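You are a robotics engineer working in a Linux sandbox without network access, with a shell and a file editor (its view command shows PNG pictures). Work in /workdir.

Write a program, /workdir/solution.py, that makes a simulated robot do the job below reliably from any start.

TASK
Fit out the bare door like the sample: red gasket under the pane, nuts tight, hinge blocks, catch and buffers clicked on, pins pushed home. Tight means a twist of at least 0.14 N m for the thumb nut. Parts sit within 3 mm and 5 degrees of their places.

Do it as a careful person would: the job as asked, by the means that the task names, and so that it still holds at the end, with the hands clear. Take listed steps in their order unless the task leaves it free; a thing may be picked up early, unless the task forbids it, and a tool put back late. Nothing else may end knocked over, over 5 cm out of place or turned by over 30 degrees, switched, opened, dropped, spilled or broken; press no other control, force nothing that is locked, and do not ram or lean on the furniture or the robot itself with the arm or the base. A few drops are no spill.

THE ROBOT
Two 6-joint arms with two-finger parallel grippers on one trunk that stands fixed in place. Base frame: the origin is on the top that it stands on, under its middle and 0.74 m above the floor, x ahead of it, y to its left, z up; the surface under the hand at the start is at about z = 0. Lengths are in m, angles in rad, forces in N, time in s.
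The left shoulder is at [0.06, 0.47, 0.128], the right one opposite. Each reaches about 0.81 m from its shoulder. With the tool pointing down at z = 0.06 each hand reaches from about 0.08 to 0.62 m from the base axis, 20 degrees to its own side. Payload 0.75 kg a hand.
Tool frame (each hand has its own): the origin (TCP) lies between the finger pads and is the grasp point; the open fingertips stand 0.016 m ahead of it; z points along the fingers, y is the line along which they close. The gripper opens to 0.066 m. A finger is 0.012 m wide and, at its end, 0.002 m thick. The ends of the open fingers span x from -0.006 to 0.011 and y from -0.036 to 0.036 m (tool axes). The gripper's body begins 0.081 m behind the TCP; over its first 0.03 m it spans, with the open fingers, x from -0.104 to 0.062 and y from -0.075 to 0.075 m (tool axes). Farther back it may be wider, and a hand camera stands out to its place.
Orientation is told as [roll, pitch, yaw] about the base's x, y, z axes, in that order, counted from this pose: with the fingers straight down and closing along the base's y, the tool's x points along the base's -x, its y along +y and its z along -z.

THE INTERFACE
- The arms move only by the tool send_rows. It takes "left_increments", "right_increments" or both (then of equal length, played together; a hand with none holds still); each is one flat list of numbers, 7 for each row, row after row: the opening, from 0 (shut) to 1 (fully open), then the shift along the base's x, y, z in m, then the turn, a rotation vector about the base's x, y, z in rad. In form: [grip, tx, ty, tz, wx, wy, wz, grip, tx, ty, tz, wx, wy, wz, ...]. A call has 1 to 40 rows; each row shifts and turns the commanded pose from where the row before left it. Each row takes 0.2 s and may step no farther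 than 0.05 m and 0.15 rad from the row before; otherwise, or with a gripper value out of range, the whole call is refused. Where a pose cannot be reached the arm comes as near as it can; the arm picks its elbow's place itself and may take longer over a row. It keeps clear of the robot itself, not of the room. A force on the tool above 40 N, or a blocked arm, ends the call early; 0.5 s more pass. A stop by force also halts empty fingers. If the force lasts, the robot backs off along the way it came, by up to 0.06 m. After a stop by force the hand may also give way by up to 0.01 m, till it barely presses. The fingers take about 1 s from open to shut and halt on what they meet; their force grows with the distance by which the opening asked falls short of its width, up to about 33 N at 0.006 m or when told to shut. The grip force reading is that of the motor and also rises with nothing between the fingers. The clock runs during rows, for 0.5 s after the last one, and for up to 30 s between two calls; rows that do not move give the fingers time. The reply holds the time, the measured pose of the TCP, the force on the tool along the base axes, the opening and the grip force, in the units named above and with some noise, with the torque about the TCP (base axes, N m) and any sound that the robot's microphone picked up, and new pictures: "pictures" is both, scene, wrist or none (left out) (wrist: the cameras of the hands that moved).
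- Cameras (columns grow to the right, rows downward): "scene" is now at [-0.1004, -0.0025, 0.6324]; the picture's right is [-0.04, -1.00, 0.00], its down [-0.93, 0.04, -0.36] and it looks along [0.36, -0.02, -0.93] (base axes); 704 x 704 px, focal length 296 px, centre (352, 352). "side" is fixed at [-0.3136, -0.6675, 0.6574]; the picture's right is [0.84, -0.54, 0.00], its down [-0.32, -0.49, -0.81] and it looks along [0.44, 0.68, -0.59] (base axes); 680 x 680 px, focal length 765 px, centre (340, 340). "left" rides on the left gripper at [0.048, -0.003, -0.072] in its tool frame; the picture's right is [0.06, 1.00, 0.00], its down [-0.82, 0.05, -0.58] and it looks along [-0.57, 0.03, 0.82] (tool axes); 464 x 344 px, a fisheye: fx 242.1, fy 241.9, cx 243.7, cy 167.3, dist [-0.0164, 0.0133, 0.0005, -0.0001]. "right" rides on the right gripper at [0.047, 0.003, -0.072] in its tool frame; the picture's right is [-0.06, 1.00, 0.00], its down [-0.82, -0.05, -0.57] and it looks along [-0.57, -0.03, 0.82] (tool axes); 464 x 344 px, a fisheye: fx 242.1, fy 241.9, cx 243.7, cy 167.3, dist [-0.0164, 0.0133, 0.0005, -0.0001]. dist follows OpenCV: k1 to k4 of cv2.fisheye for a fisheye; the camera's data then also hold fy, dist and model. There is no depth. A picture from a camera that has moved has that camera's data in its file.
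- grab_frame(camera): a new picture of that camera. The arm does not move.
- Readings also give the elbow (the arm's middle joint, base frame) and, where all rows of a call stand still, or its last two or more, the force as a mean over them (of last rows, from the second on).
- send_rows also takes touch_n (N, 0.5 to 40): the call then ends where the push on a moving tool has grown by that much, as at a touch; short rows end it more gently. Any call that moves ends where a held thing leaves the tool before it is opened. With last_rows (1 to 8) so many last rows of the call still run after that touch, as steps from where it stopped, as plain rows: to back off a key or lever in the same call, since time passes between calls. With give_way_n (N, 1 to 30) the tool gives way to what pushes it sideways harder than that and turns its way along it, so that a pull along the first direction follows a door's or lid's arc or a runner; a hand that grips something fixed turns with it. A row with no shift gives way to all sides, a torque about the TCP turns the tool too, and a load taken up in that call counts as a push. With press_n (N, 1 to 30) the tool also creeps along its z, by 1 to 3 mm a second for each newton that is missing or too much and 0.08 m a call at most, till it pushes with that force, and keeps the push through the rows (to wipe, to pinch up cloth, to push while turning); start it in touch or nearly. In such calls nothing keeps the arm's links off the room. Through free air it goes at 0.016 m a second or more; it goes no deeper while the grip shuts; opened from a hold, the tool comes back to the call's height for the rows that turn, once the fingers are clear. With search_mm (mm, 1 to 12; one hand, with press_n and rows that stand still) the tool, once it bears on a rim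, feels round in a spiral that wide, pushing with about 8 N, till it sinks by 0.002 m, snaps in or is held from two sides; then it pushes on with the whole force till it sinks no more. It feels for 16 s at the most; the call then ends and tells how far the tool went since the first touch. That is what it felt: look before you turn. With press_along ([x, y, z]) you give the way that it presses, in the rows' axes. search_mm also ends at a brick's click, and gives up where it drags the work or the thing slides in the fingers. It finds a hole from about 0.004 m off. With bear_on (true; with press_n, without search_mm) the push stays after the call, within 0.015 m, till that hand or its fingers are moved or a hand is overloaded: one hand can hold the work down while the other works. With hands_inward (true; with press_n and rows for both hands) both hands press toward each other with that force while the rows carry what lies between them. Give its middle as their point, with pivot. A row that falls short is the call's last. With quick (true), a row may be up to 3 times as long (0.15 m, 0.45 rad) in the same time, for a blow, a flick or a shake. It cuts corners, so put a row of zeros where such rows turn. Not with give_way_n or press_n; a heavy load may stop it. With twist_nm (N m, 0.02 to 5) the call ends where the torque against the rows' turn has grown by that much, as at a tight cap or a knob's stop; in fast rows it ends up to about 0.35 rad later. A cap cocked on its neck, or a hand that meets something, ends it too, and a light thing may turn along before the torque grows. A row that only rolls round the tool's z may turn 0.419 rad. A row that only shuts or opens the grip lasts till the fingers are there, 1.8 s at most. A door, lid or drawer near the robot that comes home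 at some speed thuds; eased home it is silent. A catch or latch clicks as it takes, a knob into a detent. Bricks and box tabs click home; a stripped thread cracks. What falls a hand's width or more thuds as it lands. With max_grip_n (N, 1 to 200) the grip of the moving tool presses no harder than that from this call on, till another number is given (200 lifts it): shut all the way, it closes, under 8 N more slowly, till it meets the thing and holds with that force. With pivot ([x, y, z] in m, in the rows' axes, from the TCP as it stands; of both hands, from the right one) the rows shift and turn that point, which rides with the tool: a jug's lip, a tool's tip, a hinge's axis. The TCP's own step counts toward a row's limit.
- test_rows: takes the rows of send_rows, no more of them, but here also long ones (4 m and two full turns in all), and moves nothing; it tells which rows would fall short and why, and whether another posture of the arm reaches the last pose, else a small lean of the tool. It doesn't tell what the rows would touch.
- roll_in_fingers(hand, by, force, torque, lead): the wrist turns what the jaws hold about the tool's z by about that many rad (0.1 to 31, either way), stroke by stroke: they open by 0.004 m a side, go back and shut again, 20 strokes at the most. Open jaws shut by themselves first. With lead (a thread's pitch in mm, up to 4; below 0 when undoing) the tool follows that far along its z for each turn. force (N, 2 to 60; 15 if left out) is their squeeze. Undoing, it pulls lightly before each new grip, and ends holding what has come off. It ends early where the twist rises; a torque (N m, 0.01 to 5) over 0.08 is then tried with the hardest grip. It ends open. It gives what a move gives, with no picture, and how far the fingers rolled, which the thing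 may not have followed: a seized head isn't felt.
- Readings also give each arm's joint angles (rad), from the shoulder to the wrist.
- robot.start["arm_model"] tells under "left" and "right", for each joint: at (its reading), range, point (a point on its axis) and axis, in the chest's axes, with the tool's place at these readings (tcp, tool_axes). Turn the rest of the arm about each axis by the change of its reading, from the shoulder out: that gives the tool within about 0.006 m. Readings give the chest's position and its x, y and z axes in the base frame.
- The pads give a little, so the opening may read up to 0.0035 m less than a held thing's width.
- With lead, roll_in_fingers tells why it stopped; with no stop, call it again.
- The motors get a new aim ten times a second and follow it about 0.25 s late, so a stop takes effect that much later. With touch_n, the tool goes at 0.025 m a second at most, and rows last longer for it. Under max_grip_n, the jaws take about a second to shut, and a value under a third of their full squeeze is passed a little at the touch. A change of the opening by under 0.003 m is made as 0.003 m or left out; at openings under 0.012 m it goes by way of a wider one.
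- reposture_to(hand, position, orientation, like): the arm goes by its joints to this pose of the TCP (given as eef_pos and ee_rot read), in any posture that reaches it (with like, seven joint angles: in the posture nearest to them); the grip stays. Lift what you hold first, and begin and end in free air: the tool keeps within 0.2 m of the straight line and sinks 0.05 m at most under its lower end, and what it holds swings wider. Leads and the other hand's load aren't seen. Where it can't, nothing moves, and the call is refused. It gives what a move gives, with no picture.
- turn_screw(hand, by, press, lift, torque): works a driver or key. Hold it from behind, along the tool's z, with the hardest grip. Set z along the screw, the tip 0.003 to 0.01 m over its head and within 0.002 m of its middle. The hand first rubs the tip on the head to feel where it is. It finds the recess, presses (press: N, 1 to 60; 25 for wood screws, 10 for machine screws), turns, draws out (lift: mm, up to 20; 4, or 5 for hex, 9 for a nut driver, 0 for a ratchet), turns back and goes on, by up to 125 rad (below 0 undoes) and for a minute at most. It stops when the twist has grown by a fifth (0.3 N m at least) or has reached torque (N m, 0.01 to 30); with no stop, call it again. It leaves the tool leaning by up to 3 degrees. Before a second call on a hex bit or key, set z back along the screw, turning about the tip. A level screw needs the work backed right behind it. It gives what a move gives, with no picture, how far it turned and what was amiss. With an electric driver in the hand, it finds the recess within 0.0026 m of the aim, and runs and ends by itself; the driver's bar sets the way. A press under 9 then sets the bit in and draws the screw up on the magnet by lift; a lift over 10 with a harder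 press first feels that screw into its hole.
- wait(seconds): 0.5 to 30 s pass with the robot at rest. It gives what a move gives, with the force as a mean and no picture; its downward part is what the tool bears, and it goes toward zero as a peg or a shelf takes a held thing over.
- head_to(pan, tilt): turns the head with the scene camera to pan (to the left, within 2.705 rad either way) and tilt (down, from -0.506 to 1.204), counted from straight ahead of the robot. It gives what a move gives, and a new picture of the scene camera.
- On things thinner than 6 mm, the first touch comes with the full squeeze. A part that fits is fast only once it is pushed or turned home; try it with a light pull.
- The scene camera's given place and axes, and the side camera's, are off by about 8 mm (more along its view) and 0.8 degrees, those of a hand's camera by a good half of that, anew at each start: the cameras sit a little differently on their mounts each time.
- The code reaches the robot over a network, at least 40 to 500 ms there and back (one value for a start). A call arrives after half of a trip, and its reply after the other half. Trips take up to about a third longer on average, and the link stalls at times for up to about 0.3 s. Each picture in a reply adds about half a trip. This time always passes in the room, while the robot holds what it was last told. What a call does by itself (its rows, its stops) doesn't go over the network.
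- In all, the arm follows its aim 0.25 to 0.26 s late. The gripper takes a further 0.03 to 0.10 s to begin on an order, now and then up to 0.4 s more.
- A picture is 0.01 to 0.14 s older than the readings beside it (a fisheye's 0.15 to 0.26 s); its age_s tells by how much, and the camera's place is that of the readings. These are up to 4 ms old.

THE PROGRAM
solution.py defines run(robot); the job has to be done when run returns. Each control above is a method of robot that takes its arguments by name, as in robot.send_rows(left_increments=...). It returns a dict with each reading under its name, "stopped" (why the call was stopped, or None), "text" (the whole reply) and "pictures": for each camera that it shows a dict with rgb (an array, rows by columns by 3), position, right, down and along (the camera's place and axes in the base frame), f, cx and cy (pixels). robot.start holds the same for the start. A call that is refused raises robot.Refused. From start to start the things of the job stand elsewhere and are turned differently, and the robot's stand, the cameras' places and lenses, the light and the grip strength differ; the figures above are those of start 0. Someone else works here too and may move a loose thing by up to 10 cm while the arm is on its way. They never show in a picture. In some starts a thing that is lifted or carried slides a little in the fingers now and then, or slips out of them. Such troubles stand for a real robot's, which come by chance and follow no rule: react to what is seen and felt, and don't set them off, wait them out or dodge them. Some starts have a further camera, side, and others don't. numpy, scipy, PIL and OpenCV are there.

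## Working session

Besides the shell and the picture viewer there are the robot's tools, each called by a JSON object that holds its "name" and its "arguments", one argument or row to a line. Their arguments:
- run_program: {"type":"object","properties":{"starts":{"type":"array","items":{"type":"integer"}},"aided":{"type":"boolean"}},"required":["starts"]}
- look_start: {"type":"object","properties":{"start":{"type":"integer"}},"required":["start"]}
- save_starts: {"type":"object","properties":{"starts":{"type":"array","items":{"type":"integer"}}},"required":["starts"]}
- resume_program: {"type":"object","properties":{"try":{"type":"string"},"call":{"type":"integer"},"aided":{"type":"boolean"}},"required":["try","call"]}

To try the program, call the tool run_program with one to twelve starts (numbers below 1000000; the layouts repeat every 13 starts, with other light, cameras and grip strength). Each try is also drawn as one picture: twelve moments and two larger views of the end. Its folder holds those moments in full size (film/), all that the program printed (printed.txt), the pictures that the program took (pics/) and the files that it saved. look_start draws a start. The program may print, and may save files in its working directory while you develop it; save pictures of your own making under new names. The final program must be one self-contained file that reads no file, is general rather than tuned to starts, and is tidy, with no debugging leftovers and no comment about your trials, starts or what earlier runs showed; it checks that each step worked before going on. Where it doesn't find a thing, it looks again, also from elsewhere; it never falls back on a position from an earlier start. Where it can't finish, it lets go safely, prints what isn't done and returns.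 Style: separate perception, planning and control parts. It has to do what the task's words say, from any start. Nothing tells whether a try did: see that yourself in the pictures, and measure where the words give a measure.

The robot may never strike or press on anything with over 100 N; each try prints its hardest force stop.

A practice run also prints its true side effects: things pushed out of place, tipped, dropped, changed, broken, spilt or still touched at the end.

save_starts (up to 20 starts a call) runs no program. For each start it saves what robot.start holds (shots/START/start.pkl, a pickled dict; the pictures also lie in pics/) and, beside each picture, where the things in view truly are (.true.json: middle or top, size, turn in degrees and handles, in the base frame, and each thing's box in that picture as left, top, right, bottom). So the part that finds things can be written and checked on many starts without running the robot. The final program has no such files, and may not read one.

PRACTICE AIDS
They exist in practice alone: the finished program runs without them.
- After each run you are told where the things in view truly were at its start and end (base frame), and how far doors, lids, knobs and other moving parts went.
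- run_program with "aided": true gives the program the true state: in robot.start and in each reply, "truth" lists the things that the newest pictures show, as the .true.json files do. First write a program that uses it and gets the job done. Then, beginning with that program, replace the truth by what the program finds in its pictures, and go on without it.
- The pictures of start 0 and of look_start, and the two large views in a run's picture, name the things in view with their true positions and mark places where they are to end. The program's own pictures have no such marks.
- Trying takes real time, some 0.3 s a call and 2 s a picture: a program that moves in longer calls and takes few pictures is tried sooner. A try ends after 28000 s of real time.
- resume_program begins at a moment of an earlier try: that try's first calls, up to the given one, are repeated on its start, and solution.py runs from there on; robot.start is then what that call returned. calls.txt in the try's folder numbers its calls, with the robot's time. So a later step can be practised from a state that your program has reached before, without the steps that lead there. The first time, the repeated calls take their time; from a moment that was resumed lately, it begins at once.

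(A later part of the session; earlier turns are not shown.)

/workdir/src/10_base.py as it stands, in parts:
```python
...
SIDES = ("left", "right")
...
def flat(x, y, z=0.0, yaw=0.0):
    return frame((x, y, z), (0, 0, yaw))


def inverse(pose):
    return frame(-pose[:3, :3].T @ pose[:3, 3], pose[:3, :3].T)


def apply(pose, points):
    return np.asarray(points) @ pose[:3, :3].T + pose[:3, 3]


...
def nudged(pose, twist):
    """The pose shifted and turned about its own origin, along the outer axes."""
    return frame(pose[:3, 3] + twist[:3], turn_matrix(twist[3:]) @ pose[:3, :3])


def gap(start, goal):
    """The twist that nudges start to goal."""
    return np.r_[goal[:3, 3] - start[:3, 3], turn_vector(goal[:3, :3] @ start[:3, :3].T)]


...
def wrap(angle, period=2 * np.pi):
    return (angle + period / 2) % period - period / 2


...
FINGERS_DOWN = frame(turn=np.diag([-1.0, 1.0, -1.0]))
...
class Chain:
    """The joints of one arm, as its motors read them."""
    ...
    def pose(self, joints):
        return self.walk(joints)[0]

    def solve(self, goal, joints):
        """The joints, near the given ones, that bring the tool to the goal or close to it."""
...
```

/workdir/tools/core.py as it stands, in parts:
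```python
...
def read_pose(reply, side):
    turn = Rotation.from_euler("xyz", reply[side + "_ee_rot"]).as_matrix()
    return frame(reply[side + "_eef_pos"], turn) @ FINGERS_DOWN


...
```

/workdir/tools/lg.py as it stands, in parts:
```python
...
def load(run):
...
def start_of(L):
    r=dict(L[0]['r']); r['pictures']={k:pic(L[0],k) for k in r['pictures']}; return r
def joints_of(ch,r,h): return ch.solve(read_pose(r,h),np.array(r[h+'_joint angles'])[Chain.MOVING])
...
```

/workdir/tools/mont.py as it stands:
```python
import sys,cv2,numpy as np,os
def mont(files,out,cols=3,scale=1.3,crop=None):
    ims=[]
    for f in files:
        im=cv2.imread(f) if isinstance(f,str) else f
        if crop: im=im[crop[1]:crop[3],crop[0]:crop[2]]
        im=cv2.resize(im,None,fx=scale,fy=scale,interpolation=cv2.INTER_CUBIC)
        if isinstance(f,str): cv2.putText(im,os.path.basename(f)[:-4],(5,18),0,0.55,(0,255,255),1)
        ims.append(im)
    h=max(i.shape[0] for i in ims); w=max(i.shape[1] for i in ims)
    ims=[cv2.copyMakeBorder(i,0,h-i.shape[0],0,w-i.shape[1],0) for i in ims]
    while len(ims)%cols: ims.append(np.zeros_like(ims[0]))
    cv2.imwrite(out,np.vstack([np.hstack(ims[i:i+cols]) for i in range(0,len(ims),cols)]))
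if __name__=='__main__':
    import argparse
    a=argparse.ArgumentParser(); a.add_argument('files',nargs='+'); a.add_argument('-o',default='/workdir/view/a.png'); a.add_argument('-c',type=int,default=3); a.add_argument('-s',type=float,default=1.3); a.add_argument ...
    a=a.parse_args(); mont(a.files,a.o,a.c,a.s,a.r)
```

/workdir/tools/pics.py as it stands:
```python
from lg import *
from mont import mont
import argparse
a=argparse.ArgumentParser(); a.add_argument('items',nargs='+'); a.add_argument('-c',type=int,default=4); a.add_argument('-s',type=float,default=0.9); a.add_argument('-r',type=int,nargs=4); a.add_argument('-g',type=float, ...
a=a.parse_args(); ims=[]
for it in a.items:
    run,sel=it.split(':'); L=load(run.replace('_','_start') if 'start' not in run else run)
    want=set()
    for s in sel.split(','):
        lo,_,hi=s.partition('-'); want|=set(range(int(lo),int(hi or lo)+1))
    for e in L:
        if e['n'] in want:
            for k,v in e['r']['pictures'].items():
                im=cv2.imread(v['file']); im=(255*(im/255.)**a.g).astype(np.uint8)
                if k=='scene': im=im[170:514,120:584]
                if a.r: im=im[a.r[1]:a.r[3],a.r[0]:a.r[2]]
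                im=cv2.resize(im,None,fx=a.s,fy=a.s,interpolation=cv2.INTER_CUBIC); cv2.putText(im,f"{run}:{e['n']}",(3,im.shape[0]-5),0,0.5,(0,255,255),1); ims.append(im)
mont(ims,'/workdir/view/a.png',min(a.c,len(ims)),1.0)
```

View /workdir/view/a.png

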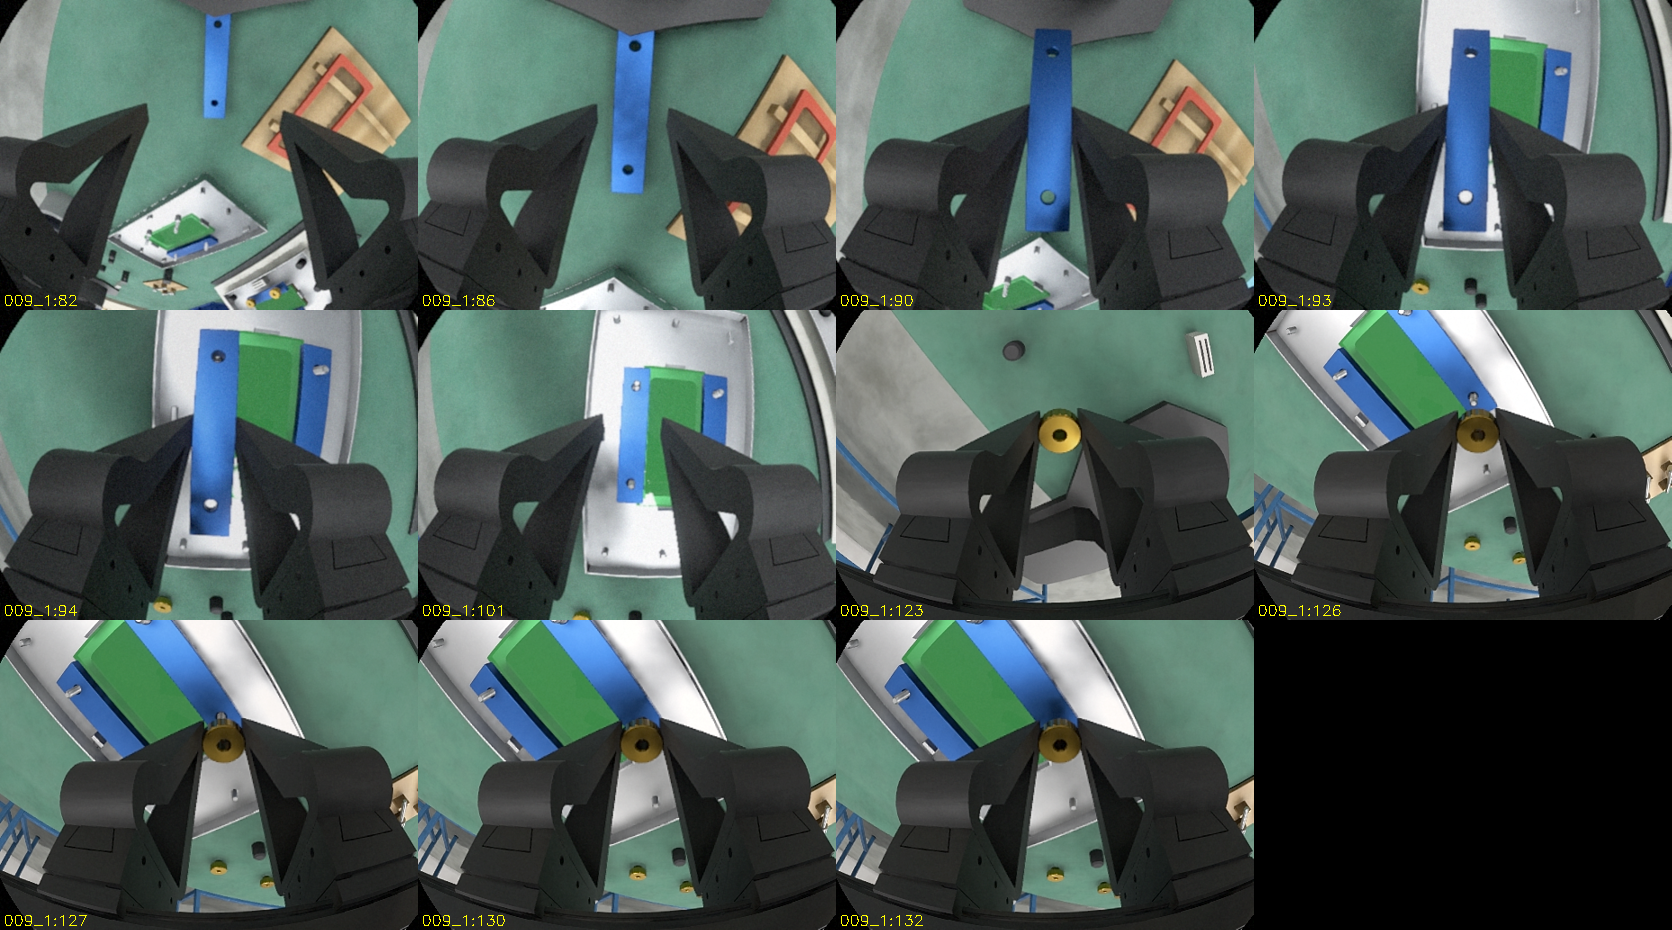

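```bash
cd /workdir; ./py tools/pics.py 009_3:92,93,122 -s 1.3 -c 3; grep -h -o "hinge block middle [^;]*" /dev/null; cat > /tmp/a2.py <<'E'
from lg import *
for run in ('006_start4','006_start5','006_start7','009_start3'):
    L=load(run); last=None
    for e in L:
        T=e['r'].get('truth')
        if e['r'].get('heard'): print(run,e['n'],'HEARD',e['r']['heard'])
        if not T: continue
        T=T if isinstance(T,list) else T['things']
        d=[t for t in T if 'door' in t['name'] and 'bare' in t['name']]
        if not d: continue
        D=flat(*d[0]['centre'][:2],0,np.radians(d[0]['yaw']))
        o=[]
        for t in T:
            if t['name'] in('hinge block','rubber buffer','magnetic catch'):
                p=apply(inverse(D),t['centre'])*1e3
                if abs(p[0])<120 and abs(p[1])<70 and p[2]<30: o.append((t['name'][-5:],np.round(p).tolist(),round(wrap(t['yaw']-d[0]['yaw'],360)),t['tilt'],t['foot_top_z']))
        if o and o!=last: print(run,e['n'],o)
        last=o
E
./py /tmp/a2.py | cut -c1-260
```

```text
006_start4 43 [('block', [98.0, 51.0, 28.0], 0, 1, [0.012, 0.044])]
006_start4 44 [('block', [98.0, 51.0, 22.0], 0, 1, [0.005, 0.038])]
006_start4 45 [('block', [98.0, 51.0, 19.0], 0, 1, [0.003, 0.036])]
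006_start4 47 HEARD snap
006_start4 47 [('block', [98.0, 51.0, 18.0], 0, 0, [0.002, 0.035])]
006_start4 51 HEARD pop
006_start4 51 [('block', [62.0, 53.0, 14.0], -83, 90, [0.002, 0.026])]
006_start4 70 [('block', [62.0, 53.0, 14.0], -83, 90, [0.002, 0.026]), ('uffer', [103.0, 0.0, 29.0], 12, 1, [0.02, 0.038])]
006_start4 71 [('block', [62.0, 53.0, 14.0], -83, 90, [0.002, 0.026]), ('uffer', [103.0, 1.0, 26.0], 12, 1, [0.017, 0.035])]
006_start4 72 [('block', [62.0, 53.0, 14.0], -83, 90, [0.002, 0.026]), ('uffer', [103.0, 1.0, 23.0], 12, 1, [0.014, 0.032])]
006_start4 73 [('block', [62.0, 53.0, 14.0], -83, 90, [0.002, 0.026]), ('uffer', [103.0, 0.0, 22.0], 12, 0, [0.013, 0.031])]
006_start4 74 [('block', [62.0, 53.0, 14.0], -83, 90, [0.002, 0.026]), ('uffer', [104.0, 1.0, 22.0], 12, 0, [0.013, 0.031])]
006_start4 75 [('block', [62.0, 53.0, 14.0], -83, 90, [0.002, 0.026]), ('uffer', [103.0, 1.0, 22.0], 12, 0, [0.013, 0.031])]
006_start4 76 [('block', [62.0, 53.0, 14.0], -83, 90, [0.002, 0.026]), ('uffer', [103.0, 1.0, 21.0], 12, 0, [0.012, 0.031])]
006_start4 77 [('block', [62.0, 53.0, 14.0], -83, 90, [0.002, 0.026]), ('uffer', [103.0, 1.0, 21.0], 12, 0, [0.012, 0.03])]
006_start4 78 [('block', [62.0, 53.0, 14.0], 8, 90, [0.002, 0.026]), ('uffer', [104.0, 0.0, 18.0], 11, 0, [0.009, 0.027])]
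006_start4 79 [('block', [62.0, 53.0, 14.0], 58, 90, [0.002, 0.026]), ('uffer', [104.0, 0.0, 12.0], 11, 1, [0.003, 0.021])]
006_start4 80 [('block', [62.0, 53.0, 14.0], -180, 90, [0.002, 0.026]), ('uffer', [104.0, 0.0, 12.0], 11, 1, [0.003, 0.021])]
006_start4 81 [('block', [62.0, 53.0, 14.0], -4, 90, [0.002, 0.026]), ('uffer', [103.0, 0.0, 12.0], 11, 1, [0.003, 0.021])]
006_start4 82 HEARD snap
006_start4 82 [('block', [62.0, 53.0, 14.0], -137, 90, [0.002, 0.026]), ('uffer', [103.0, 0.0, 11.0], 12, 1, [0.002, 0.02])]
006_start4 83 [('block', [62.0, 53.0, 14.0], 178, 90, [0.002, 0.026]), ('uffer', [103.0, 0.0, 11.0], 12, 0, [0.002, 0.02])]
006_start4 84 [('block', [62.0, 53.0, 14.0], 12, 90, [0.002, 0.026]), ('uffer', [103.0, 0.0, 11.0], 12, 0, [0.002, 0.02])]
006_start4 86 [('block', [62.0, 53.0, 14.0], -6, 90, [0.002, 0.026]), ('uffer', [103.0, 0.0, 11.0], 12, 0, [0.002, 0.02])]
006_start4 103 [('block', [62.0, 53.0, 14.0], -6, 90, [0.002, 0.026]), ('catch', [-1.0, -56.0, 25.0], 0, 1, [0.016, 0.034]), ('uffer', [103.0, 0.0, 11.0], 12, 0, [0.002, 0.02])]
006_start4 104 [('block', [62.0, 53.0, 14.0], -6, 90, [0.002, 0.026]), ('catch', [-1.0, -56.0, 23.0], 0, 1, [0.014, 0.032]), ('uffer', [103.0, 0.0, 11.0], 12, 0, [0.002, 0.02])]
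006_start4 105 [('block', [62.0, 53.0, 14.0], -6, 90, [0.002, 0.026]), ('catch', [0.0, -58.0, 21.0], 1, 0, [0.012, 0.03]), ('uffer', [103.0, 0.0, 11.0], 12, 0, [0.002, 0.02])]
006_start4 106 [('block', [62.0, 53.0, 14.0], -6, 90, [0.002, 0.026]), ('catch', [-0.0, -57.0, 20.0], 0, 0, [0.011, 0.029]), ('uffer', [103.0, 0.0, 11.0], 12, 0, [0.002, 0.02])]
006_start4 107 [('block', [62.0, 53.0, 14.0], -6, 90, [0.002, 0.026]), ('catch', [-2.0, -56.0, 24.0], 0, 1, [0.015, 0.033]), ('uffer', [103.0, 0.0, 11.0], 12, 0, [0.002, 0.02])]
006_start4 108 [('block', [62.0, 53.0, 14.0], -6, 90, [0.002, 0.026]), ('catch', [-2.0, -56.0, 25.0], 0, 1, [0.016, 0.034]), ('uffer', [103.0, 0.0, 11.0], 12, 0, [0.002, 0.02])]
006_start4 109 [('block', [62.0, 53.0, 14.0], -6, 90, [0.002, 0.026]), ('catch', [-3.0, -56.0, 26.0], 0, 1, [0.017, 0.036]), ('uffer', [103.0, 0.0, 11.0], 12, 0, [0.002, 0.02])]
006_start4 110 [('block', [62.0, 53.0, 14.0], -6, 90, [0.002, 0.026]), ('catch', [-1.0, -56.0, 26.0], 0, 1, [0.017, 0.035]), ('uffer', [103.0, 0.0, 11.0], 12, 0, [0.002, 0.02])]
006_start4 111 [('block', [62.0, 53.0, 14.0], -6, 90, [0.002, 0.026]), ('catch', [-0.0, -57.0, 26.0], 0, 0, [0.018, 0.035]), ('uffer', [103.0, 0.0, 11.0], 12, 0, [0.002, 0.02])]
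006_start4 112 [('block', [62.0, 53.0, 14.0], -6, 90, [0.002, 0.026]), ('catch', [-2.0, -56.0, 27.0], 0, 1, [0.018, 0.036]), ('uffer', [103.0, 0.0, 11.0], 12, 0, [0.002, 0.02])]
006_start4 113 [('block', [62.0, 53.0, 14.0], -6, 90, [0.002, 0.026]), ('catch', [-1.0, -56.0, 18.0], 0, 0, [0.009, 0.027]), ('uffer', [103.0, 0.0, 11.0], 12, 0, [0.002, 0.02])]
006_start4 114 [('block', [62.0, 53.0, 14.0], -61, 90, [0.002, 0.026]), ('catch', [-1.0, -56.0, 18.0], 0, 0, [0.009, 0.026]), ('uffer', [103.0, 0.0, 11.0], 12, 0, [0.002, 0.02])]
006_start4 115 [('block', [62.0, 53.0, 14.0], -82, 90, [0.002, 0.026]), ('catch', [-1.0, -56.0, 18.0], 0, 0, [0.009, 0.026]), ('uffer', [103.0, 0.0, 11.0], 12, 0, [0.002, 0.02])]
006_start4 116 [('block', [62.0, 53.0, 14.0], -85, 90, [0.002, 0.026]), ('catch', [-1.0, -56.0, 18.0], 0, 0, [0.009, 0.026]), ('uffer', [103.0, 0.0, 11.0], 12, 0, [0.002, 0.02])]
006_start4 117 [('block', [62.0, 53.0, 14.0], -83, 90, [0.002, 0.026]), ('catch', [-1.0, -56.0, 18.0], 0, 0, [0.009, 0.026]), ('uffer', [103.0, 0.0, 11.0], 12, 0, [0.002, 0.02])]
006_start4 118 [('block', [62.0, 53.0, 14.0], -89, 90, [0.002, 0.026]), ('catch', [-1.0, -56.0, 17.0], 0, 0, [0.009, 0.026]), ('uffer', [103.0, 0.0, 11.0], 12, 0, [0.002, 0.02])]
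006_start4 120 [('block', [62.0, 53.0, 14.0], 1, 90, [0.002, 0.026]), ('catch', [-0.0, -57.0, 12.0], -2, 0, [0.003, 0.021]), ('uffer', [103.0, 0.0, 11.0], 12, 0, [0.002, 0.02])]
006_start5 31 [('block', [98.0, 52.0, 28.0], 0, 4, [0.011, 0.045])]
006_start5 32 [('block', [97.0, 52.0, 26.0], 0, 4, [0.009, 0.043])]
006_start5 33 [('block', [97.0, 52.0, 22.0], 0, 4, [0.005, 0.039])]
006_start5 34 HEARD snap
006_start5 34 [('block', [97.0, 52.0, 18.0], 0, 1, [0.002, 0.035])]
006_start5 35 [('block', [97.0, 52.0, 18.0], 0, 0, [0.002, 0.035])]
006_start5 59 [('block', [97.0, 52.0, 18.0], 0, 0, [0.002, 0.035]), ('uffer', [103.0, -1.0, 26.0], 62, 1, [0.017, 0.035])]
006_start5 60 [('block', [97.0, 52.0, 18.0], 0, 0, [0.002, 0.035]), ('uffer', [103.0, -1.0, 22.0], 62, 0, [0.013, 0.031])]
006_start5 61 [('block', [97.0, 52.0, 18.0], 0, 0, [0.002, 0.035]), ('uffer', [104.0, -0.0, 22.0], 62, 0, [0.013, 0.031])]
006_start5 62 [('block', [97.0, 52.0, 18.0], 0, 0, [0.002, 0.035]), ('uffer', [104.0, 1.0, 22.0], 62, 0, [0.013, 0.031])]
006_start5 63 [('block', [97.0, 52.0, 18.0], 0, 0, [0.002, 0.035]), ('uffer', [104.0, 1.0, 21.0], 62, 0, [0.012, 0.031])]
006_start5 64 [('block', [97.0, 52.0, 18.0], 0, 0, [0.002, 0.035]), ('uffer', [102.0, 0.0, 26.0], 62, 1, [0.016, 0.035])]
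006_start5 65 [('block', [97.0, 52.0, 18.0], 0, 0, [0.002, 0.035]), ('uffer', [102.0, 1.0, 26.0], 62, 1, [0.017, 0.035])]
006_start5 66 [('block', [97.0, 52.0, 18.0], 0, 0, [0.002, 0.035]), ('uffer', [103.0, 1.0, 26.0], 62, 1, [0.017, 0.035])]
006_start5 67 [('block', [97.0, 52.0, 18.0], 0, 0, [0.002, 0.035]), ('uffer', [101.0, -1.0, 26.0], 62, 1, [0.017, 0.036])]
006_start5 69 [('block', [97.0, 52.0, 18.0], 0, 0, [0.002, 0.035]), ('uffer', [104.0, 1.0, 18.0], 62, 1, [0.009, 0.027])]
006_start5 70 [('block', [97.0, 52.0, 18.0], 0, 0, [0.002, 0.035]), ('uffer', [104.0, 1.0, 12.0], 62, 1, [0.003, 0.021])]
006_start5 71 HEARD snap
006_start5 71 [('block', [97.0, 52.0, 18.0], 0, 0, [0.002, 0.035]), ('uffer', [103.0, -1.0, 11.0], 61, 1, [0.002, 0.02])]
006_start5 72 [('block', [97.0, 52.0, 18.0], 0, 0, [0.002, 0.035]), ('uffer', [103.0, -1.0, 11.0], 63, 0, [0.002, 0.02])]
006_start5 73 [('block', [97.0, 51.0, 18.0], 0, 0, [0.002, 0.035]), ('uffer', [103.0, -1.0, 11.0], 64, 0, [0.002, 0.02])]
006_start5 74 [('block', [97.0, 51.0, 18.0], 0, 0, [0.002, 0.035]), ('uffer', [103.0, -1.0, 11.0], 68, 0, [0.002, 0.02])]
006_start5 105 [('block', [98.0, 52.0, 18.0], 0, 0, [0.002, 0.035]), ('uffer', [104.0, 1.0, 11.0], 69, 0, [0.002, 0.02])]
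006_start5 106 [('block', [97.0, 52.0, 18.0], 0, 0, [0.002, 0.035]), ('uffer', [104.0, -0.0, 11.0], 68, 0, [0.002, 0.02])]
006_start5 107 [('block', [98.0, 52.0, 18.0], 0, 0, [0.002, 0.035]), ('uffer', [104.0, 0.0, 11.0], 69, 0, [0.002, 0.02])]
006_start5 108 [('block', [98.0, 52.0, 18.0], 0, 0, [0.002, 0.035]), ('uffer', [104.0, -0.0, 11.0], 68, 0, [0.002, 0.02])]
006_start7 36 [('block', [98.0, 51.0, 29.0], 0, 0, [0.013, 0.046])]
006_start7 37 [('block', [97.0, 53.0, 29.0], 0, 1, [0.013, 0.046])]
006_start7 40 [('block', [98.0, 51.0, 25.0], 0, 0, [0.009, 0.042])]
006_start7 41 [('block', [97.0, 52.0, 25.0], 0, 0, [0.009, 0.041])]
006_start7 42 [('block', [98.0, 52.0, 19.0], 0, 0, [0.003, 0.036])]
006_start7 43 [('block', [98.0, 53.0, 19.0], 1, 2, [0.003, 0.036])]
006_start7 44 [('block', [97.0, 52.0, 19.0], 1, 2, [0.003, 0.036])]
006_start7 47 [('block', [96.0, 51.0, 20.0], 1, 8, [0.002, 0.038])]
006_start7 48 [('block', [98.0, 51.0, 20.0], -1, 0, [0.003, 0.036])]
006_start7 62 [('block', [98.0, 51.0, 20.0], -1, 0, [0.003, 0.036]), ('uffer', [104.0, 0.0, 22.0], -28, 0, [0.013, 0.031])]
006_start7 63 [('block', [98.0, 51.0, 20.0], -1, 0, [0.003, 0.036]), ('uffer', [103.0, -1.0, 21.0], -29, 0, [0.012, 0.03])]
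006_start7 64 [('block', [98.0, 51.0, 20.0], -1, 0, [0.003, 0.036]), ('uffer', [103.0, -1.0, 20.0], -29, 0, [0.011, 0.03])]
006_start7 65 [('block', [98.0, 51.0, 20.0], -1, 0, [0.003, 0.036]), ('uffer', [102.0, -1.0, 20.0], -29, 1, [0.011, 0.029])]
006_start7 66 [('block', [98.0, 51.0, 20.0], -1, 0, [0.003, 0.036]), ('uffer', [103.0, -1.0, 20.0], -29, 0, [0.01, 0.029])]
006_start7 67 [('block', [98.0, 51.0, 20.0], -1, 0, [0.003, 0.036]), ('uffer', [104.0, -1.0, 18.0], -29, 0, [0.009, 0.027])]
006_start7 68 [('block', [98.0, 51.0, 20.0], -1, 0, [0.003, 0.036]), ('uffer', [103.0, -1.0, 18.0], -29, 0, [0.009, 0.027])]
006_start7 71 [('block', [98.0, 51.0, 20.0], -1, 0, [0.003, 0.036]), ('uffer', [103.0, -1.0, 17.0], -29, 0, [0.008, 0.027])]
006_start7 72 [('block', [98.0, 51.0, 20.0], -1, 0, [0.003, 0.036]), ('uffer', [103.0, -1.0, 12.0], -29, 0, [0.003, 0.021])]
006_start7 74 [('block', [98.0, 51.0, 20.0], -1, 0, [0.003, 0.036]), ('uffer', [103.0, -1.0, 12.0], -30, 0, [0.003, 0.021])]
006_start7 75 [('block', [98.0, 51.0, 20.0], -1, 0, [0.003, 0.036]), ('uffer', [104.0, -1.0, 12.0], -30, 0, [0.003, 0.021])]
006_start7 78 [('block', [98.0, 51.0, 20.0], -1, 0, [0.003, 0.036]), ('uffer', [103.0, -1.0, 12.0], -31, 0, [0.003, 0.021])]
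006_start7 79 [('block', [98.0, 51.0, 20.0], -1, 0, [0.003, 0.036]), ('uffer', [104.0, -1.0, 12.0], -31, 0, [0.003, 0.021])]
006_start7 97 [('block', [98.0, 51.0, 20.0], -1, 0, [0.003, 0.036]), ('catch', [-1.0, -57.0, 23.0], 0, 1, [0.014, 0.032]), ('uffer', [104.0, -1.0, 12.0], -31, 0, [0.003, 0.021])]
006_start7 98 [('block', [98.0, 51.0, 20.0], -1, 0, [0.003, 0.036]), ('catch', [0.0, -57.0, 22.0], -1, 1, [0.013, 0.031]), ('uffer', [104.0, -1.0, 12.0], -31, 0, [0.003, 0.021])]
006_start7 99 [('block', [98.0, 51.0, 20.0], -1, 0, [0.003, 0.036]), ('catch', [-1.0, -58.0, 21.0], -1, 1, [0.012, 0.03]), ('uffer', [104.0, -1.0, 12.0], -31, 0, [0.003, 0.021])]
006_start7 100 [('block', [98.0, 51.0, 20.0], -1, 0, [0.003, 0.036]), ('catch', [0.0, -56.0, 21.0], -1, 1, [0.012, 0.03]), ('uffer', [104.0, -1.0, 12.0], -31, 0, [0.003, 0.021])]
006_start7 101 [('block', [98.0, 51.0, 20.0], -1, 0, [0.003, 0.036]), ('catch', [-1.0, -55.0, 23.0], -1, 1, [0.014, 0.032]), ('uffer', [104.0, -1.0, 12.0], -31, 0, [0.003, 0.021])]
006_start7 102 [('block', [98.0, 51.0, 20.0], -1, 0, [0.003, 0.036]), ('catch', [-2.0, -57.0, 23.0], 0, 1, [0.014, 0.032]), ('uffer', [104.0, -1.0, 12.0], -31, 0, [0.003, 0.021])]
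006_start7 103 [('block', [98.0, 51.0, 20.0], -1, 0, [0.003, 0.036]), ('catch', [-3.0, -56.0, 25.0], 0, 1, [0.016, 0.034]), ('uffer', [104.0, -1.0, 12.0], -31, 0, [0.003, 0.021])]
006_start7 105 [('block', [98.0, 51.0, 20.0], -1, 0, [0.003, 0.036]), ('catch', [-2.0, -57.0, 26.0], 0, 1, [0.017, 0.034]), ('uffer', [104.0, -1.0, 12.0], -31, 0, [0.003, 0.021])]
006_start7 106 [('block', [98.0, 51.0, 20.0], -1, 0, [0.003, 0.036]), ('catch', [-2.0, -57.0, 26.0], 0, 1, [0.017, 0.035]), ('uffer', [104.0, -1.0, 12.0], -31, 0, [0.003, 0.021])]
006_start7 107 [('block', [98.0, 51.0, 20.0], -1, 0, [0.003, 0.036]), ('catch', [-0.0, -58.0, 18.0], 0, 1, [0.009, 0.027]), ('uffer', [104.0, -1.0, 12.0], -31, 0, [0.003, 0.021])]
006_start7 108 [('block', [98.0, 51.0, 20.0], -1, 0, [0.003, 0.036]), ('catch', [-0.0, -58.0, 12.0], 0, 1, [0.003, 0.021]), ('uffer', [104.0, -1.0, 12.0], -31, 0, [0.003, 0.021])]
006_start7 109 HEARD snap
006_start7 109 [('block', [98.0, 51.0, 20.0], -1, 0, [0.003, 0.036]), ('catch', [-1.0, -58.0, 11.0], 0, 1, [0.002, 0.02]), ('uffer', [104.0, -1.0, 12.0], -31, 0, [0.003, 0.021])]
006_start7 110 [('block', [98.0, 51.0, 20.0], 0, 0, [0.003, 0.036]), ('catch', [0.0, -57.0, 11.0], 0, 0, [0.002, 0.02]), ('uffer', [104.0, -1.0, 12.0], -31, 0, [0.003, 0.021])]
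006_start7 111 [('block', [98.0, 51.0, 20.0], 0, 0, [0.003, 0.036]), ('catch', [0.0, -57.0, 11.0], 0, 0, [0.002, 0.02]), ('uffer', [104.0, -0.0, 12.0], -31, 0, [0.003, 0.021])]
006_start7 112 [('block', [98.0, 51.0, 20.0], 0, 0, [0.003, 0.036]), ('catch', [-0.0, -58.0, 11.0], 0, 0, [0.002, 0.02]), ('uffer', [104.0, -1.0, 12.0], -31, 0, [0.003, 0.021])]
006_start7 115 [('block', [97.0, 53.0, 20.0], 0, 0, [0.003, 0.036]), ('catch', [0.0, -57.0, 11.0], 1, 0, [0.002, 0.02]), ('uffer', [103.0, 1.0, 12.0], -30, 0, [0.003, 0.021])]
006_start7 147 [('block', [98.0, 53.0, 20.0], 0, 1, [0.003, 0.036]), ('catch', [0.0, -57.0, 11.0], 1, 0, [0.002, 0.02]), ('uffer', [103.0, 1.0, 12.0], -30, 0, [0.003, 0.021])]
006_start7 148 [('block', [98.0, 53.0, 21.0], 0, 7, [0.003, 0.038]), ('catch', [0.0, -57.0, 11.0], 1, 0, [0.002, 0.02]), ('uffer', [103.0, 1.0, 12.0], -30, 0, [0.003, 0.021])]
006_start7 149 [('block', [98.0, 53.0, 21.0], 0, 5, [0.003, 0.038]), ('catch', [0.0, -57.0, 11.0], 1, 0, [0.002, 0.02]), ('uffer', [103.0, 1.0, 12.0], -30, 0, [0.003, 0.021])]
006_start7 150 [('block', [99.0, 52.0, 22.0], 0, 5, [0.004, 0.039]), ('catch', [-1.0, -56.0, 11.0], 0, 0, [0.002, 0.02]), ('uffer', [104.0, -0.0, 12.0], -31, 0, [0.003, 0.021])]
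006_start7 151 [('block', [99.0, 52.0, 22.0], 2, 5, [0.005, 0.039]), ('catch', [0.0, -57.0, 11.0], 1, 0, [0.002, 0.02]), ('uffer', [104.0, 0.0, 12.0], -30, 0, [0.003, 0.021])]
006_start7 152 [('block', [99.0, 52.0, 22.0], 2, 5, [0.005, 0.039]), ('catch', [0.0, -57.0, 11.0], 0, 0, [0.002, 0.02]), ('uffer', [104.0, 0.0, 12.0], -30, 0, [0.003, 0.021])]
006_start7 153 [('block', [98.0, 53.0, 20.0], -1, 4, [0.003, 0.037]), ('catch', [0.0, -57.0, 11.0], 0, 0, [0.002, 0.02]), ('uffer', [104.0, 0.0, 12.0], -30, 0, [0.003, 0.021])]
006_start7 154 [('block', [97.0, 52.0, 20.0], 0, 6, [0.003, 0.038]), ('catch', [0.0, -57.0, 11.0], 0, 0, [0.002, 0.02]), ('uffer', [104.0, 0.0, 12.0], -30, 0, [0.003, 0.021])]
009_start3 77 [('block', [14.0, 0.0, 29.0], 90, 1, [0.013, 0.046])]
009_start3 78 [('block', [13.0, 0.0, 28.0], 90, 1, [0.012, 0.045])]
009_start3 79 [('block', [12.0, 1.0, 28.0], 90, 0, [0.012, 0.044])]
009_start3 95 [('block', [-96.0, 51.0, 25.0], -180, 0, [0.009, 0.041])]
009_start3 97 [('block', [-96.0, 51.0, 29.0], -180, 0, [0.013, 0.045])]
009_start3 98 [('block', [-97.0, 54.0, 25.0], -180, 1, [0.009, 0.042])]
009_start3 100 [('block', [-96.0, 49.0, 27.0], 179, 1, [0.011, 0.044])]
009_start3 102 [('block', [-96.0, 53.0, 25.0], 179, 3, [0.008, 0.042])]
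009_start3 105 [('block', [-99.0, 52.0, 27.0], 179, 3, [0.01, 0.043])]
009_start3 106 [('block', [-99.0, 52.0, 27.0], -180, 2, [0.011, 0.044])]
009_start3 107 [('block', [-96.0, 50.0, 29.0], -180, 3, [0.012, 0.046])]
009_start3 108 [('block', [-94.0, 51.0, 26.0], 179, 5, [0.008, 0.043])]
009_start3 110 [('block', [-99.0, 52.0, 28.0], -180, 5, [0.011, 0.046])]
009_start3 112 [('block', [-97.0, 53.0, 25.0], -180, 5, [0.008, 0.043])]
009_start3 114 [('block', [-100.0, 49.0, 29.0], -180, 5, [0.012, 0.046])]
009_start3 116 [('block', [-97.0, 52.0, 20.0], -180, 5, [0.003, 0.038])]
009_start3 117 [('block', [-97.0, 53.0, 20.0], -180, 5, [0.002, 0.037])]
009_start3 118 [('block', [-97.0, 53.0, 19.0], -180, 5, [0.002, 0.037])]
009_start3 120 [('block', [-97.0, 52.0, 21.0], -180, 6, [0.003, 0.038])]
009_start3 121 [('block', [-97.0, 52.0, 20.0], 179, 0, [0.003, 0.036])]
```

View /workdir/view/a.png

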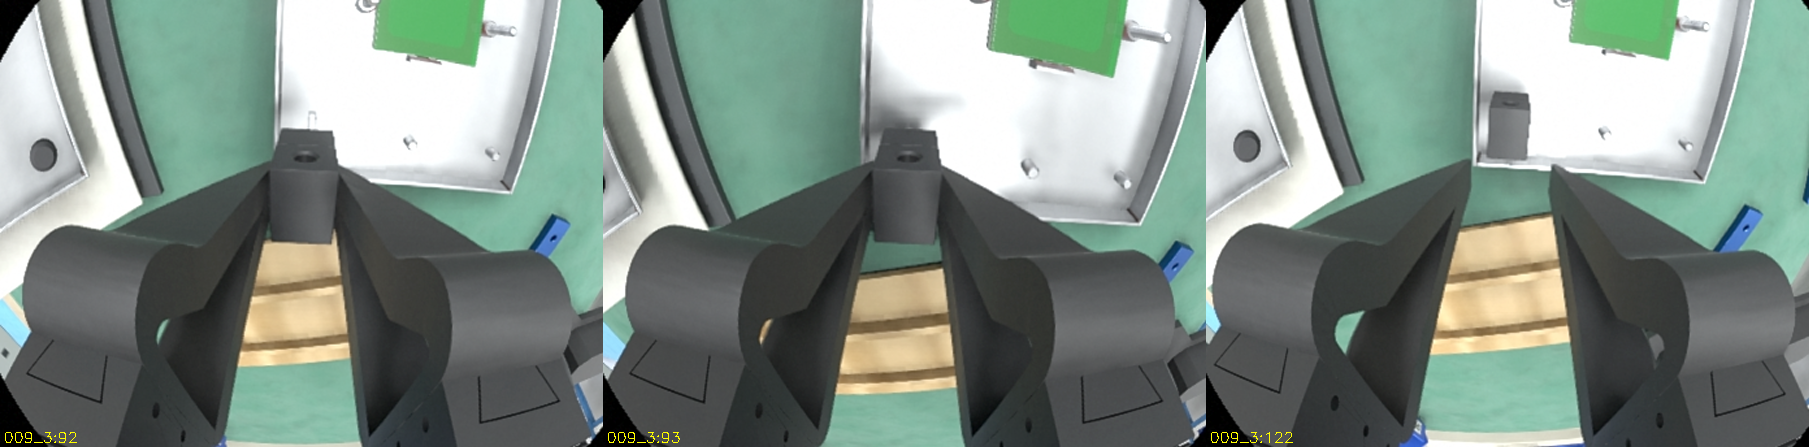

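```bash
cd /workdir; cat > /tmp/a3.py <<'E'
from lg import *
np.set_printoptions(precision=3)
L=load('009_start0'); st=start_of(L)
ch=Chain(st,'left'); print(ch.limits.T)
e=L[54]; q=e['pre']['joints']['left']; print(q, np.array(e['kw']['left_increments']).reshape(-1,7))
P=ch.pose(q)
for r in np.array(e['kw']['left_increments']).reshape(-1,7):
    P=nudged(P,r[1:]); q=ch.solve(P,q); print(P[:3,3],q)
np.set_printoptions(precision=1)
# command tracking
for run in ('009_start0','009_start4'):
  L=load(run); st=start_of(L)
  for side in SIDES:
    ch=Chain(st,side); C=read_pose(st,side); C[:3,:3]=FINGERS_DOWN[:3,:3]; D=[]
    for e in L[1:]:
        if e['name']!='send_rows' or side+'_increments' not in e['kw']: continue
        if e['r']['stopped'] or 'press_n' in e['kw']: break
        for r in np.array(e['kw'][side+'_increments']).reshape(-1,7): C=nudged(C,r[1:])
        q=joints_of(ch,e['r'],side); D.append(np.r_[e['n'],gap(ch.pose(q),C)*1e3,(ch.solve(C,q)-q)*1e3])
    D=np.array(D); print(run,side); print(D[::3])
E
./py /tmp/a3.py
```

```text
[[-3.054 -1.815  0.035 -3.054 -1.833 -3.054]
 [ 3.054  1.222  3.107  3.054  2.199  3.054]]
[ 0.556  0.153  1.869 -0.027  1.111  2.572] [[ 1.000  0.000  0.000  0.034  0.001 -0.001  0.003]
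 [ 1.000 -0.059 -0.032  0.007 -0.002 -0.005  0.000]
 [ 1.000 -0.060 -0.018  0.007 -0.004 -0.005  0.000]
 [ 1.000 -0.058 -0.005  0.007 -0.005 -0.004  0.000]
 [ 1.000 -0.000  0.000 -0.000  0.011  0.009 -0.306]
 [ 1.000 -0.000  0.000 -0.000  0.009  0.009 -0.306]
 [ 1.000  0.013 -0.080 -0.008 -0.001 -0.002  0.002]
 [ 1.000  0.002 -0.083 -0.008 -0.001 -0.001  0.003]
 [ 1.000 -0.011 -0.085 -0.008 -0.001 -0.001  0.003]
 [ 1.000 -0.000  0.000 -0.035 -0.000  0.000 -0.003]
 [ 1.000 -0.000  0.000 -0.061 -0.000  0.001 -0.005]
 [ 1.000  0.004  0.004 -0.010  0.000  0.001 -0.001]
 [ 1.000 -0.008 -0.000  0.000 -0.000 -0.000 -0.000]
 [ 1.000  0.000 -0.008 -0.000  0.000 -0.000  0.001]
 [ 1.000  0.008  0.000 -0.000  0.000  0.000  0.000]]
[ 0.382  0.276  0.119] [ 0.556  0.110  1.804 -0.027  1.219  2.572]
[ 0.323  0.244  0.126] [ 0.726  0.011  1.906 -0.030  1.216  2.743]
[ 0.263  0.226  0.133] [ 0.896 -0.090  1.999 -0.033  1.223  2.914]
[ 0.205  0.221  0.140] [ 1.066 -0.194  2.084 -0.036  1.241  3.085]
[ 0.205  0.221  0.140] [ 1.063 -0.191  2.081 -0.031  1.245  2.774]
[ 0.205  0.221  0.140] [ 1.060 -0.188  2.078 -0.026  1.250  2.463]
[ 0.218  0.142  0.132] [ 1.136  0.064  1.817 -0.027  1.259  2.541]
[ 0.220  0.059  0.124] [ 1.212  0.315  1.493 -0.027  1.333  2.619]
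[ 0.209 -0.026  0.117] [ 1.290  0.603  1.051 -0.028  1.488  2.695]
[ 0.209 -0.026  0.082] [ 1.290  0.622  1.136 -0.028  1.384  2.694]
[ 0.208 -0.026  0.020] [ 1.290  0.685  1.236 -0.027  1.221  2.693]
[ 0.212 -0.022  0.010] [ 1.280  0.688  1.265 -0.027  1.189  2.683]
[ 0.204 -0.022  0.010] [ 1.295  0.680  1.279 -0.027  1.182  2.698]
[ 0.204 -0.030  0.010] [ 1.299  0.707  1.230 -0.027  1.205  2.702]
[ 0.212 -0.030  0.010] [ 1.284  0.715  1.215 -0.027  1.212  2.688]
009_start0 left
[[  2.0  -2.2   0.7  -1.2   9.9 -14.7   1.8  -5.9 -16.0  19.3  -0.5 -21.0  -4.0]
 [ 20.0  -0.8  -5.5   4.4 -23.6  -2.0  -3.8   2.8  -1.3 -12.8   4.0  -9.4  -1.5]
 [ 26.0  -0.4  -6.5   5.2 -29.2  -9.2  -8.0   4.8  -5.4  -9.1  -1.7 -16.1  -2.2]
 [ 31.0  -1.2  -1.8  -2.8  -6.2   1.2   1.1   3.1   4.5   5.0   6.0 -12.9   1.2]
 [ 34.0  -0.1  -1.3  -1.7  -3.2  -0.3   1.1   1.7   4.7   0.4   2.4  -7.4   1.5]
 [ 39.0   1.5  -0.7  -0.7 -11.7  -0.4   1.3  -3.5  -3.6   8.8   2.8 -16.6  -2.4]
 [ 42.0  -1.3  -2.7  -5.8  -5.2  -1.0  -2.3   3.6  12.0  -1.6   0.3 -15.6   1.7]
 [ 46.0   2.4   0.3   3.7 -12.9 -20.6   3.4  -4.0 -13.1   4.5   0.3 -15.7  -0.3]
 [ 50.0   3.6  -0.4  -1.6  -8.5  -8.2  10.7  -5.6   5.8  -2.5   3.2 -14.6   3.5]
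 [ 53.0   6.8  -2.7   9.4 -21.9 -32.5   7.3  -4.1 -14.5 -14.0   1.5 -10.6   2.8]
 [ 59.0  -1.6  -1.9  -0.6  -9.4   1.2   5.4   2.6  -0.7   3.1   4.2 -10.9   6.8]]
009_start0 right
[[  1.0  -1.4  -1.3   0.1 -11.8 -13.9  -5.0  -4.7 -13.6  12.8  -2.7 -17.2   0.7]
 [  8.0  -1.3   4.9   2.2  21.8  -6.4   8.7   6.0  -2.6  -3.4   0.1 -16.8  -2.6]
 [ 14.0  -0.4   4.7   3.3  19.6  -7.6   4.2   4.7  -3.8  -5.8  -2.0 -11.4   1.5]]
009_start4 left
[[  2.0   2.8   3.8  -3.8  10.2 -17.1   7.8  -6.5   3.0  10.0   0.5 -32.9   1.2]
 [ 20.0  -1.0  -5.0  -2.4 -25.2  -3.2  -4.7   4.0   1.5   6.1   0.9 -33.0   0.4]
 [ 26.0  -1.6  -6.0  -4.5 -19.3  -3.3  -6.2   6.9  11.7  -0.5  -0.2 -30.8   1.9]
 [ 31.0   0.5   1.1 -10.0  -1.5  -3.7   6.7  -4.5  23.5  20.3  -2.7 -47.5   5.5]
 [ 34.0   0.2   1.7  -9.9  -2.4  -0.8   9.1  -8.5  26.9  18.2   0.3 -47.1   1.8]
 [ 39.0  -3.3  -0.1  -7.1  -9.5  -6.0   2.9   9.4   3.1  21.8  -4.6 -34.8  15.5]
 [ 42.0   0.1  -1.1 -14.4  -2.6   7.3  -0.7  -3.1  28.5   8.4   8.3 -38.0  -7.5]
 [ 46.0   2.2   2.6  -4.1 -10.1 -21.4  -0.4  -8.8  -7.9  23.6  -4.8 -39.4  -5.7]
 [ 50.0  -1.1  -0.5  -8.7  -5.5  -4.2  -5.2   2.1  15.3  17.6   1.3 -39.6  -2.8]
 [ 55.0  -0.1  -7.3  -1.9 -21.7  -3.5   8.3   3.3  10.8 -10.2   1.1 -22.3  11.7]
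 [ 58.0  -0.9  -1.6  -8.1  -4.9  -0.2   9.3   2.4  15.3   5.7   0.8 -25.6  11.7]
 [ 61.0   3.7  -3.8   7.7 -42.0 -12.0  14.1  -5.2 -21.7   5.9  -3.4 -27.5  10.8]]
009_start4 right
[[  1.0   2.0  -4.4  -2.4  -9.8 -16.0  -7.8  -9.6   1.9   6.4   0.2 -27.1  -1.7]
 [  8.0  -3.6   3.1   0.9  27.9  -5.6   4.9   8.7 -12.7  18.1  -1.3 -33.8   4.2]
 [ 14.0  -3.1   4.2  -0.4  20.3  -2.2   5.3   7.2  -1.1   2.9   0.9 -22.1   1.8]
 [ 66.0  -2.6   0.9  -8.4   6.9  -1.2   6.7   7.6  12.0  18.5   1.9 -37.2   0.4]
 [ 69.0   1.0  -1.9  -9.6   0.3  -0.9  -9.2  -5.4  18.9  16.6  -1.0 -36.1   4.6]
 [ 73.0  -2.9   2.2  -0.5  24.4  -5.0   4.0   6.6 -13.1  24.1  -0.9 -35.9   3.8]
 [ 76.0   1.0  -0.8  -5.7  15.3   4.0  -4.9  -4.9  -7.1  32.4   7.4 -39.6  -3.1]
 [ 79.0  -2.4  -1.6 -11.6  11.2  -3.3  -6.0   4.4  -2.3  44.7  -0.4 -54.3   9.1]]
```

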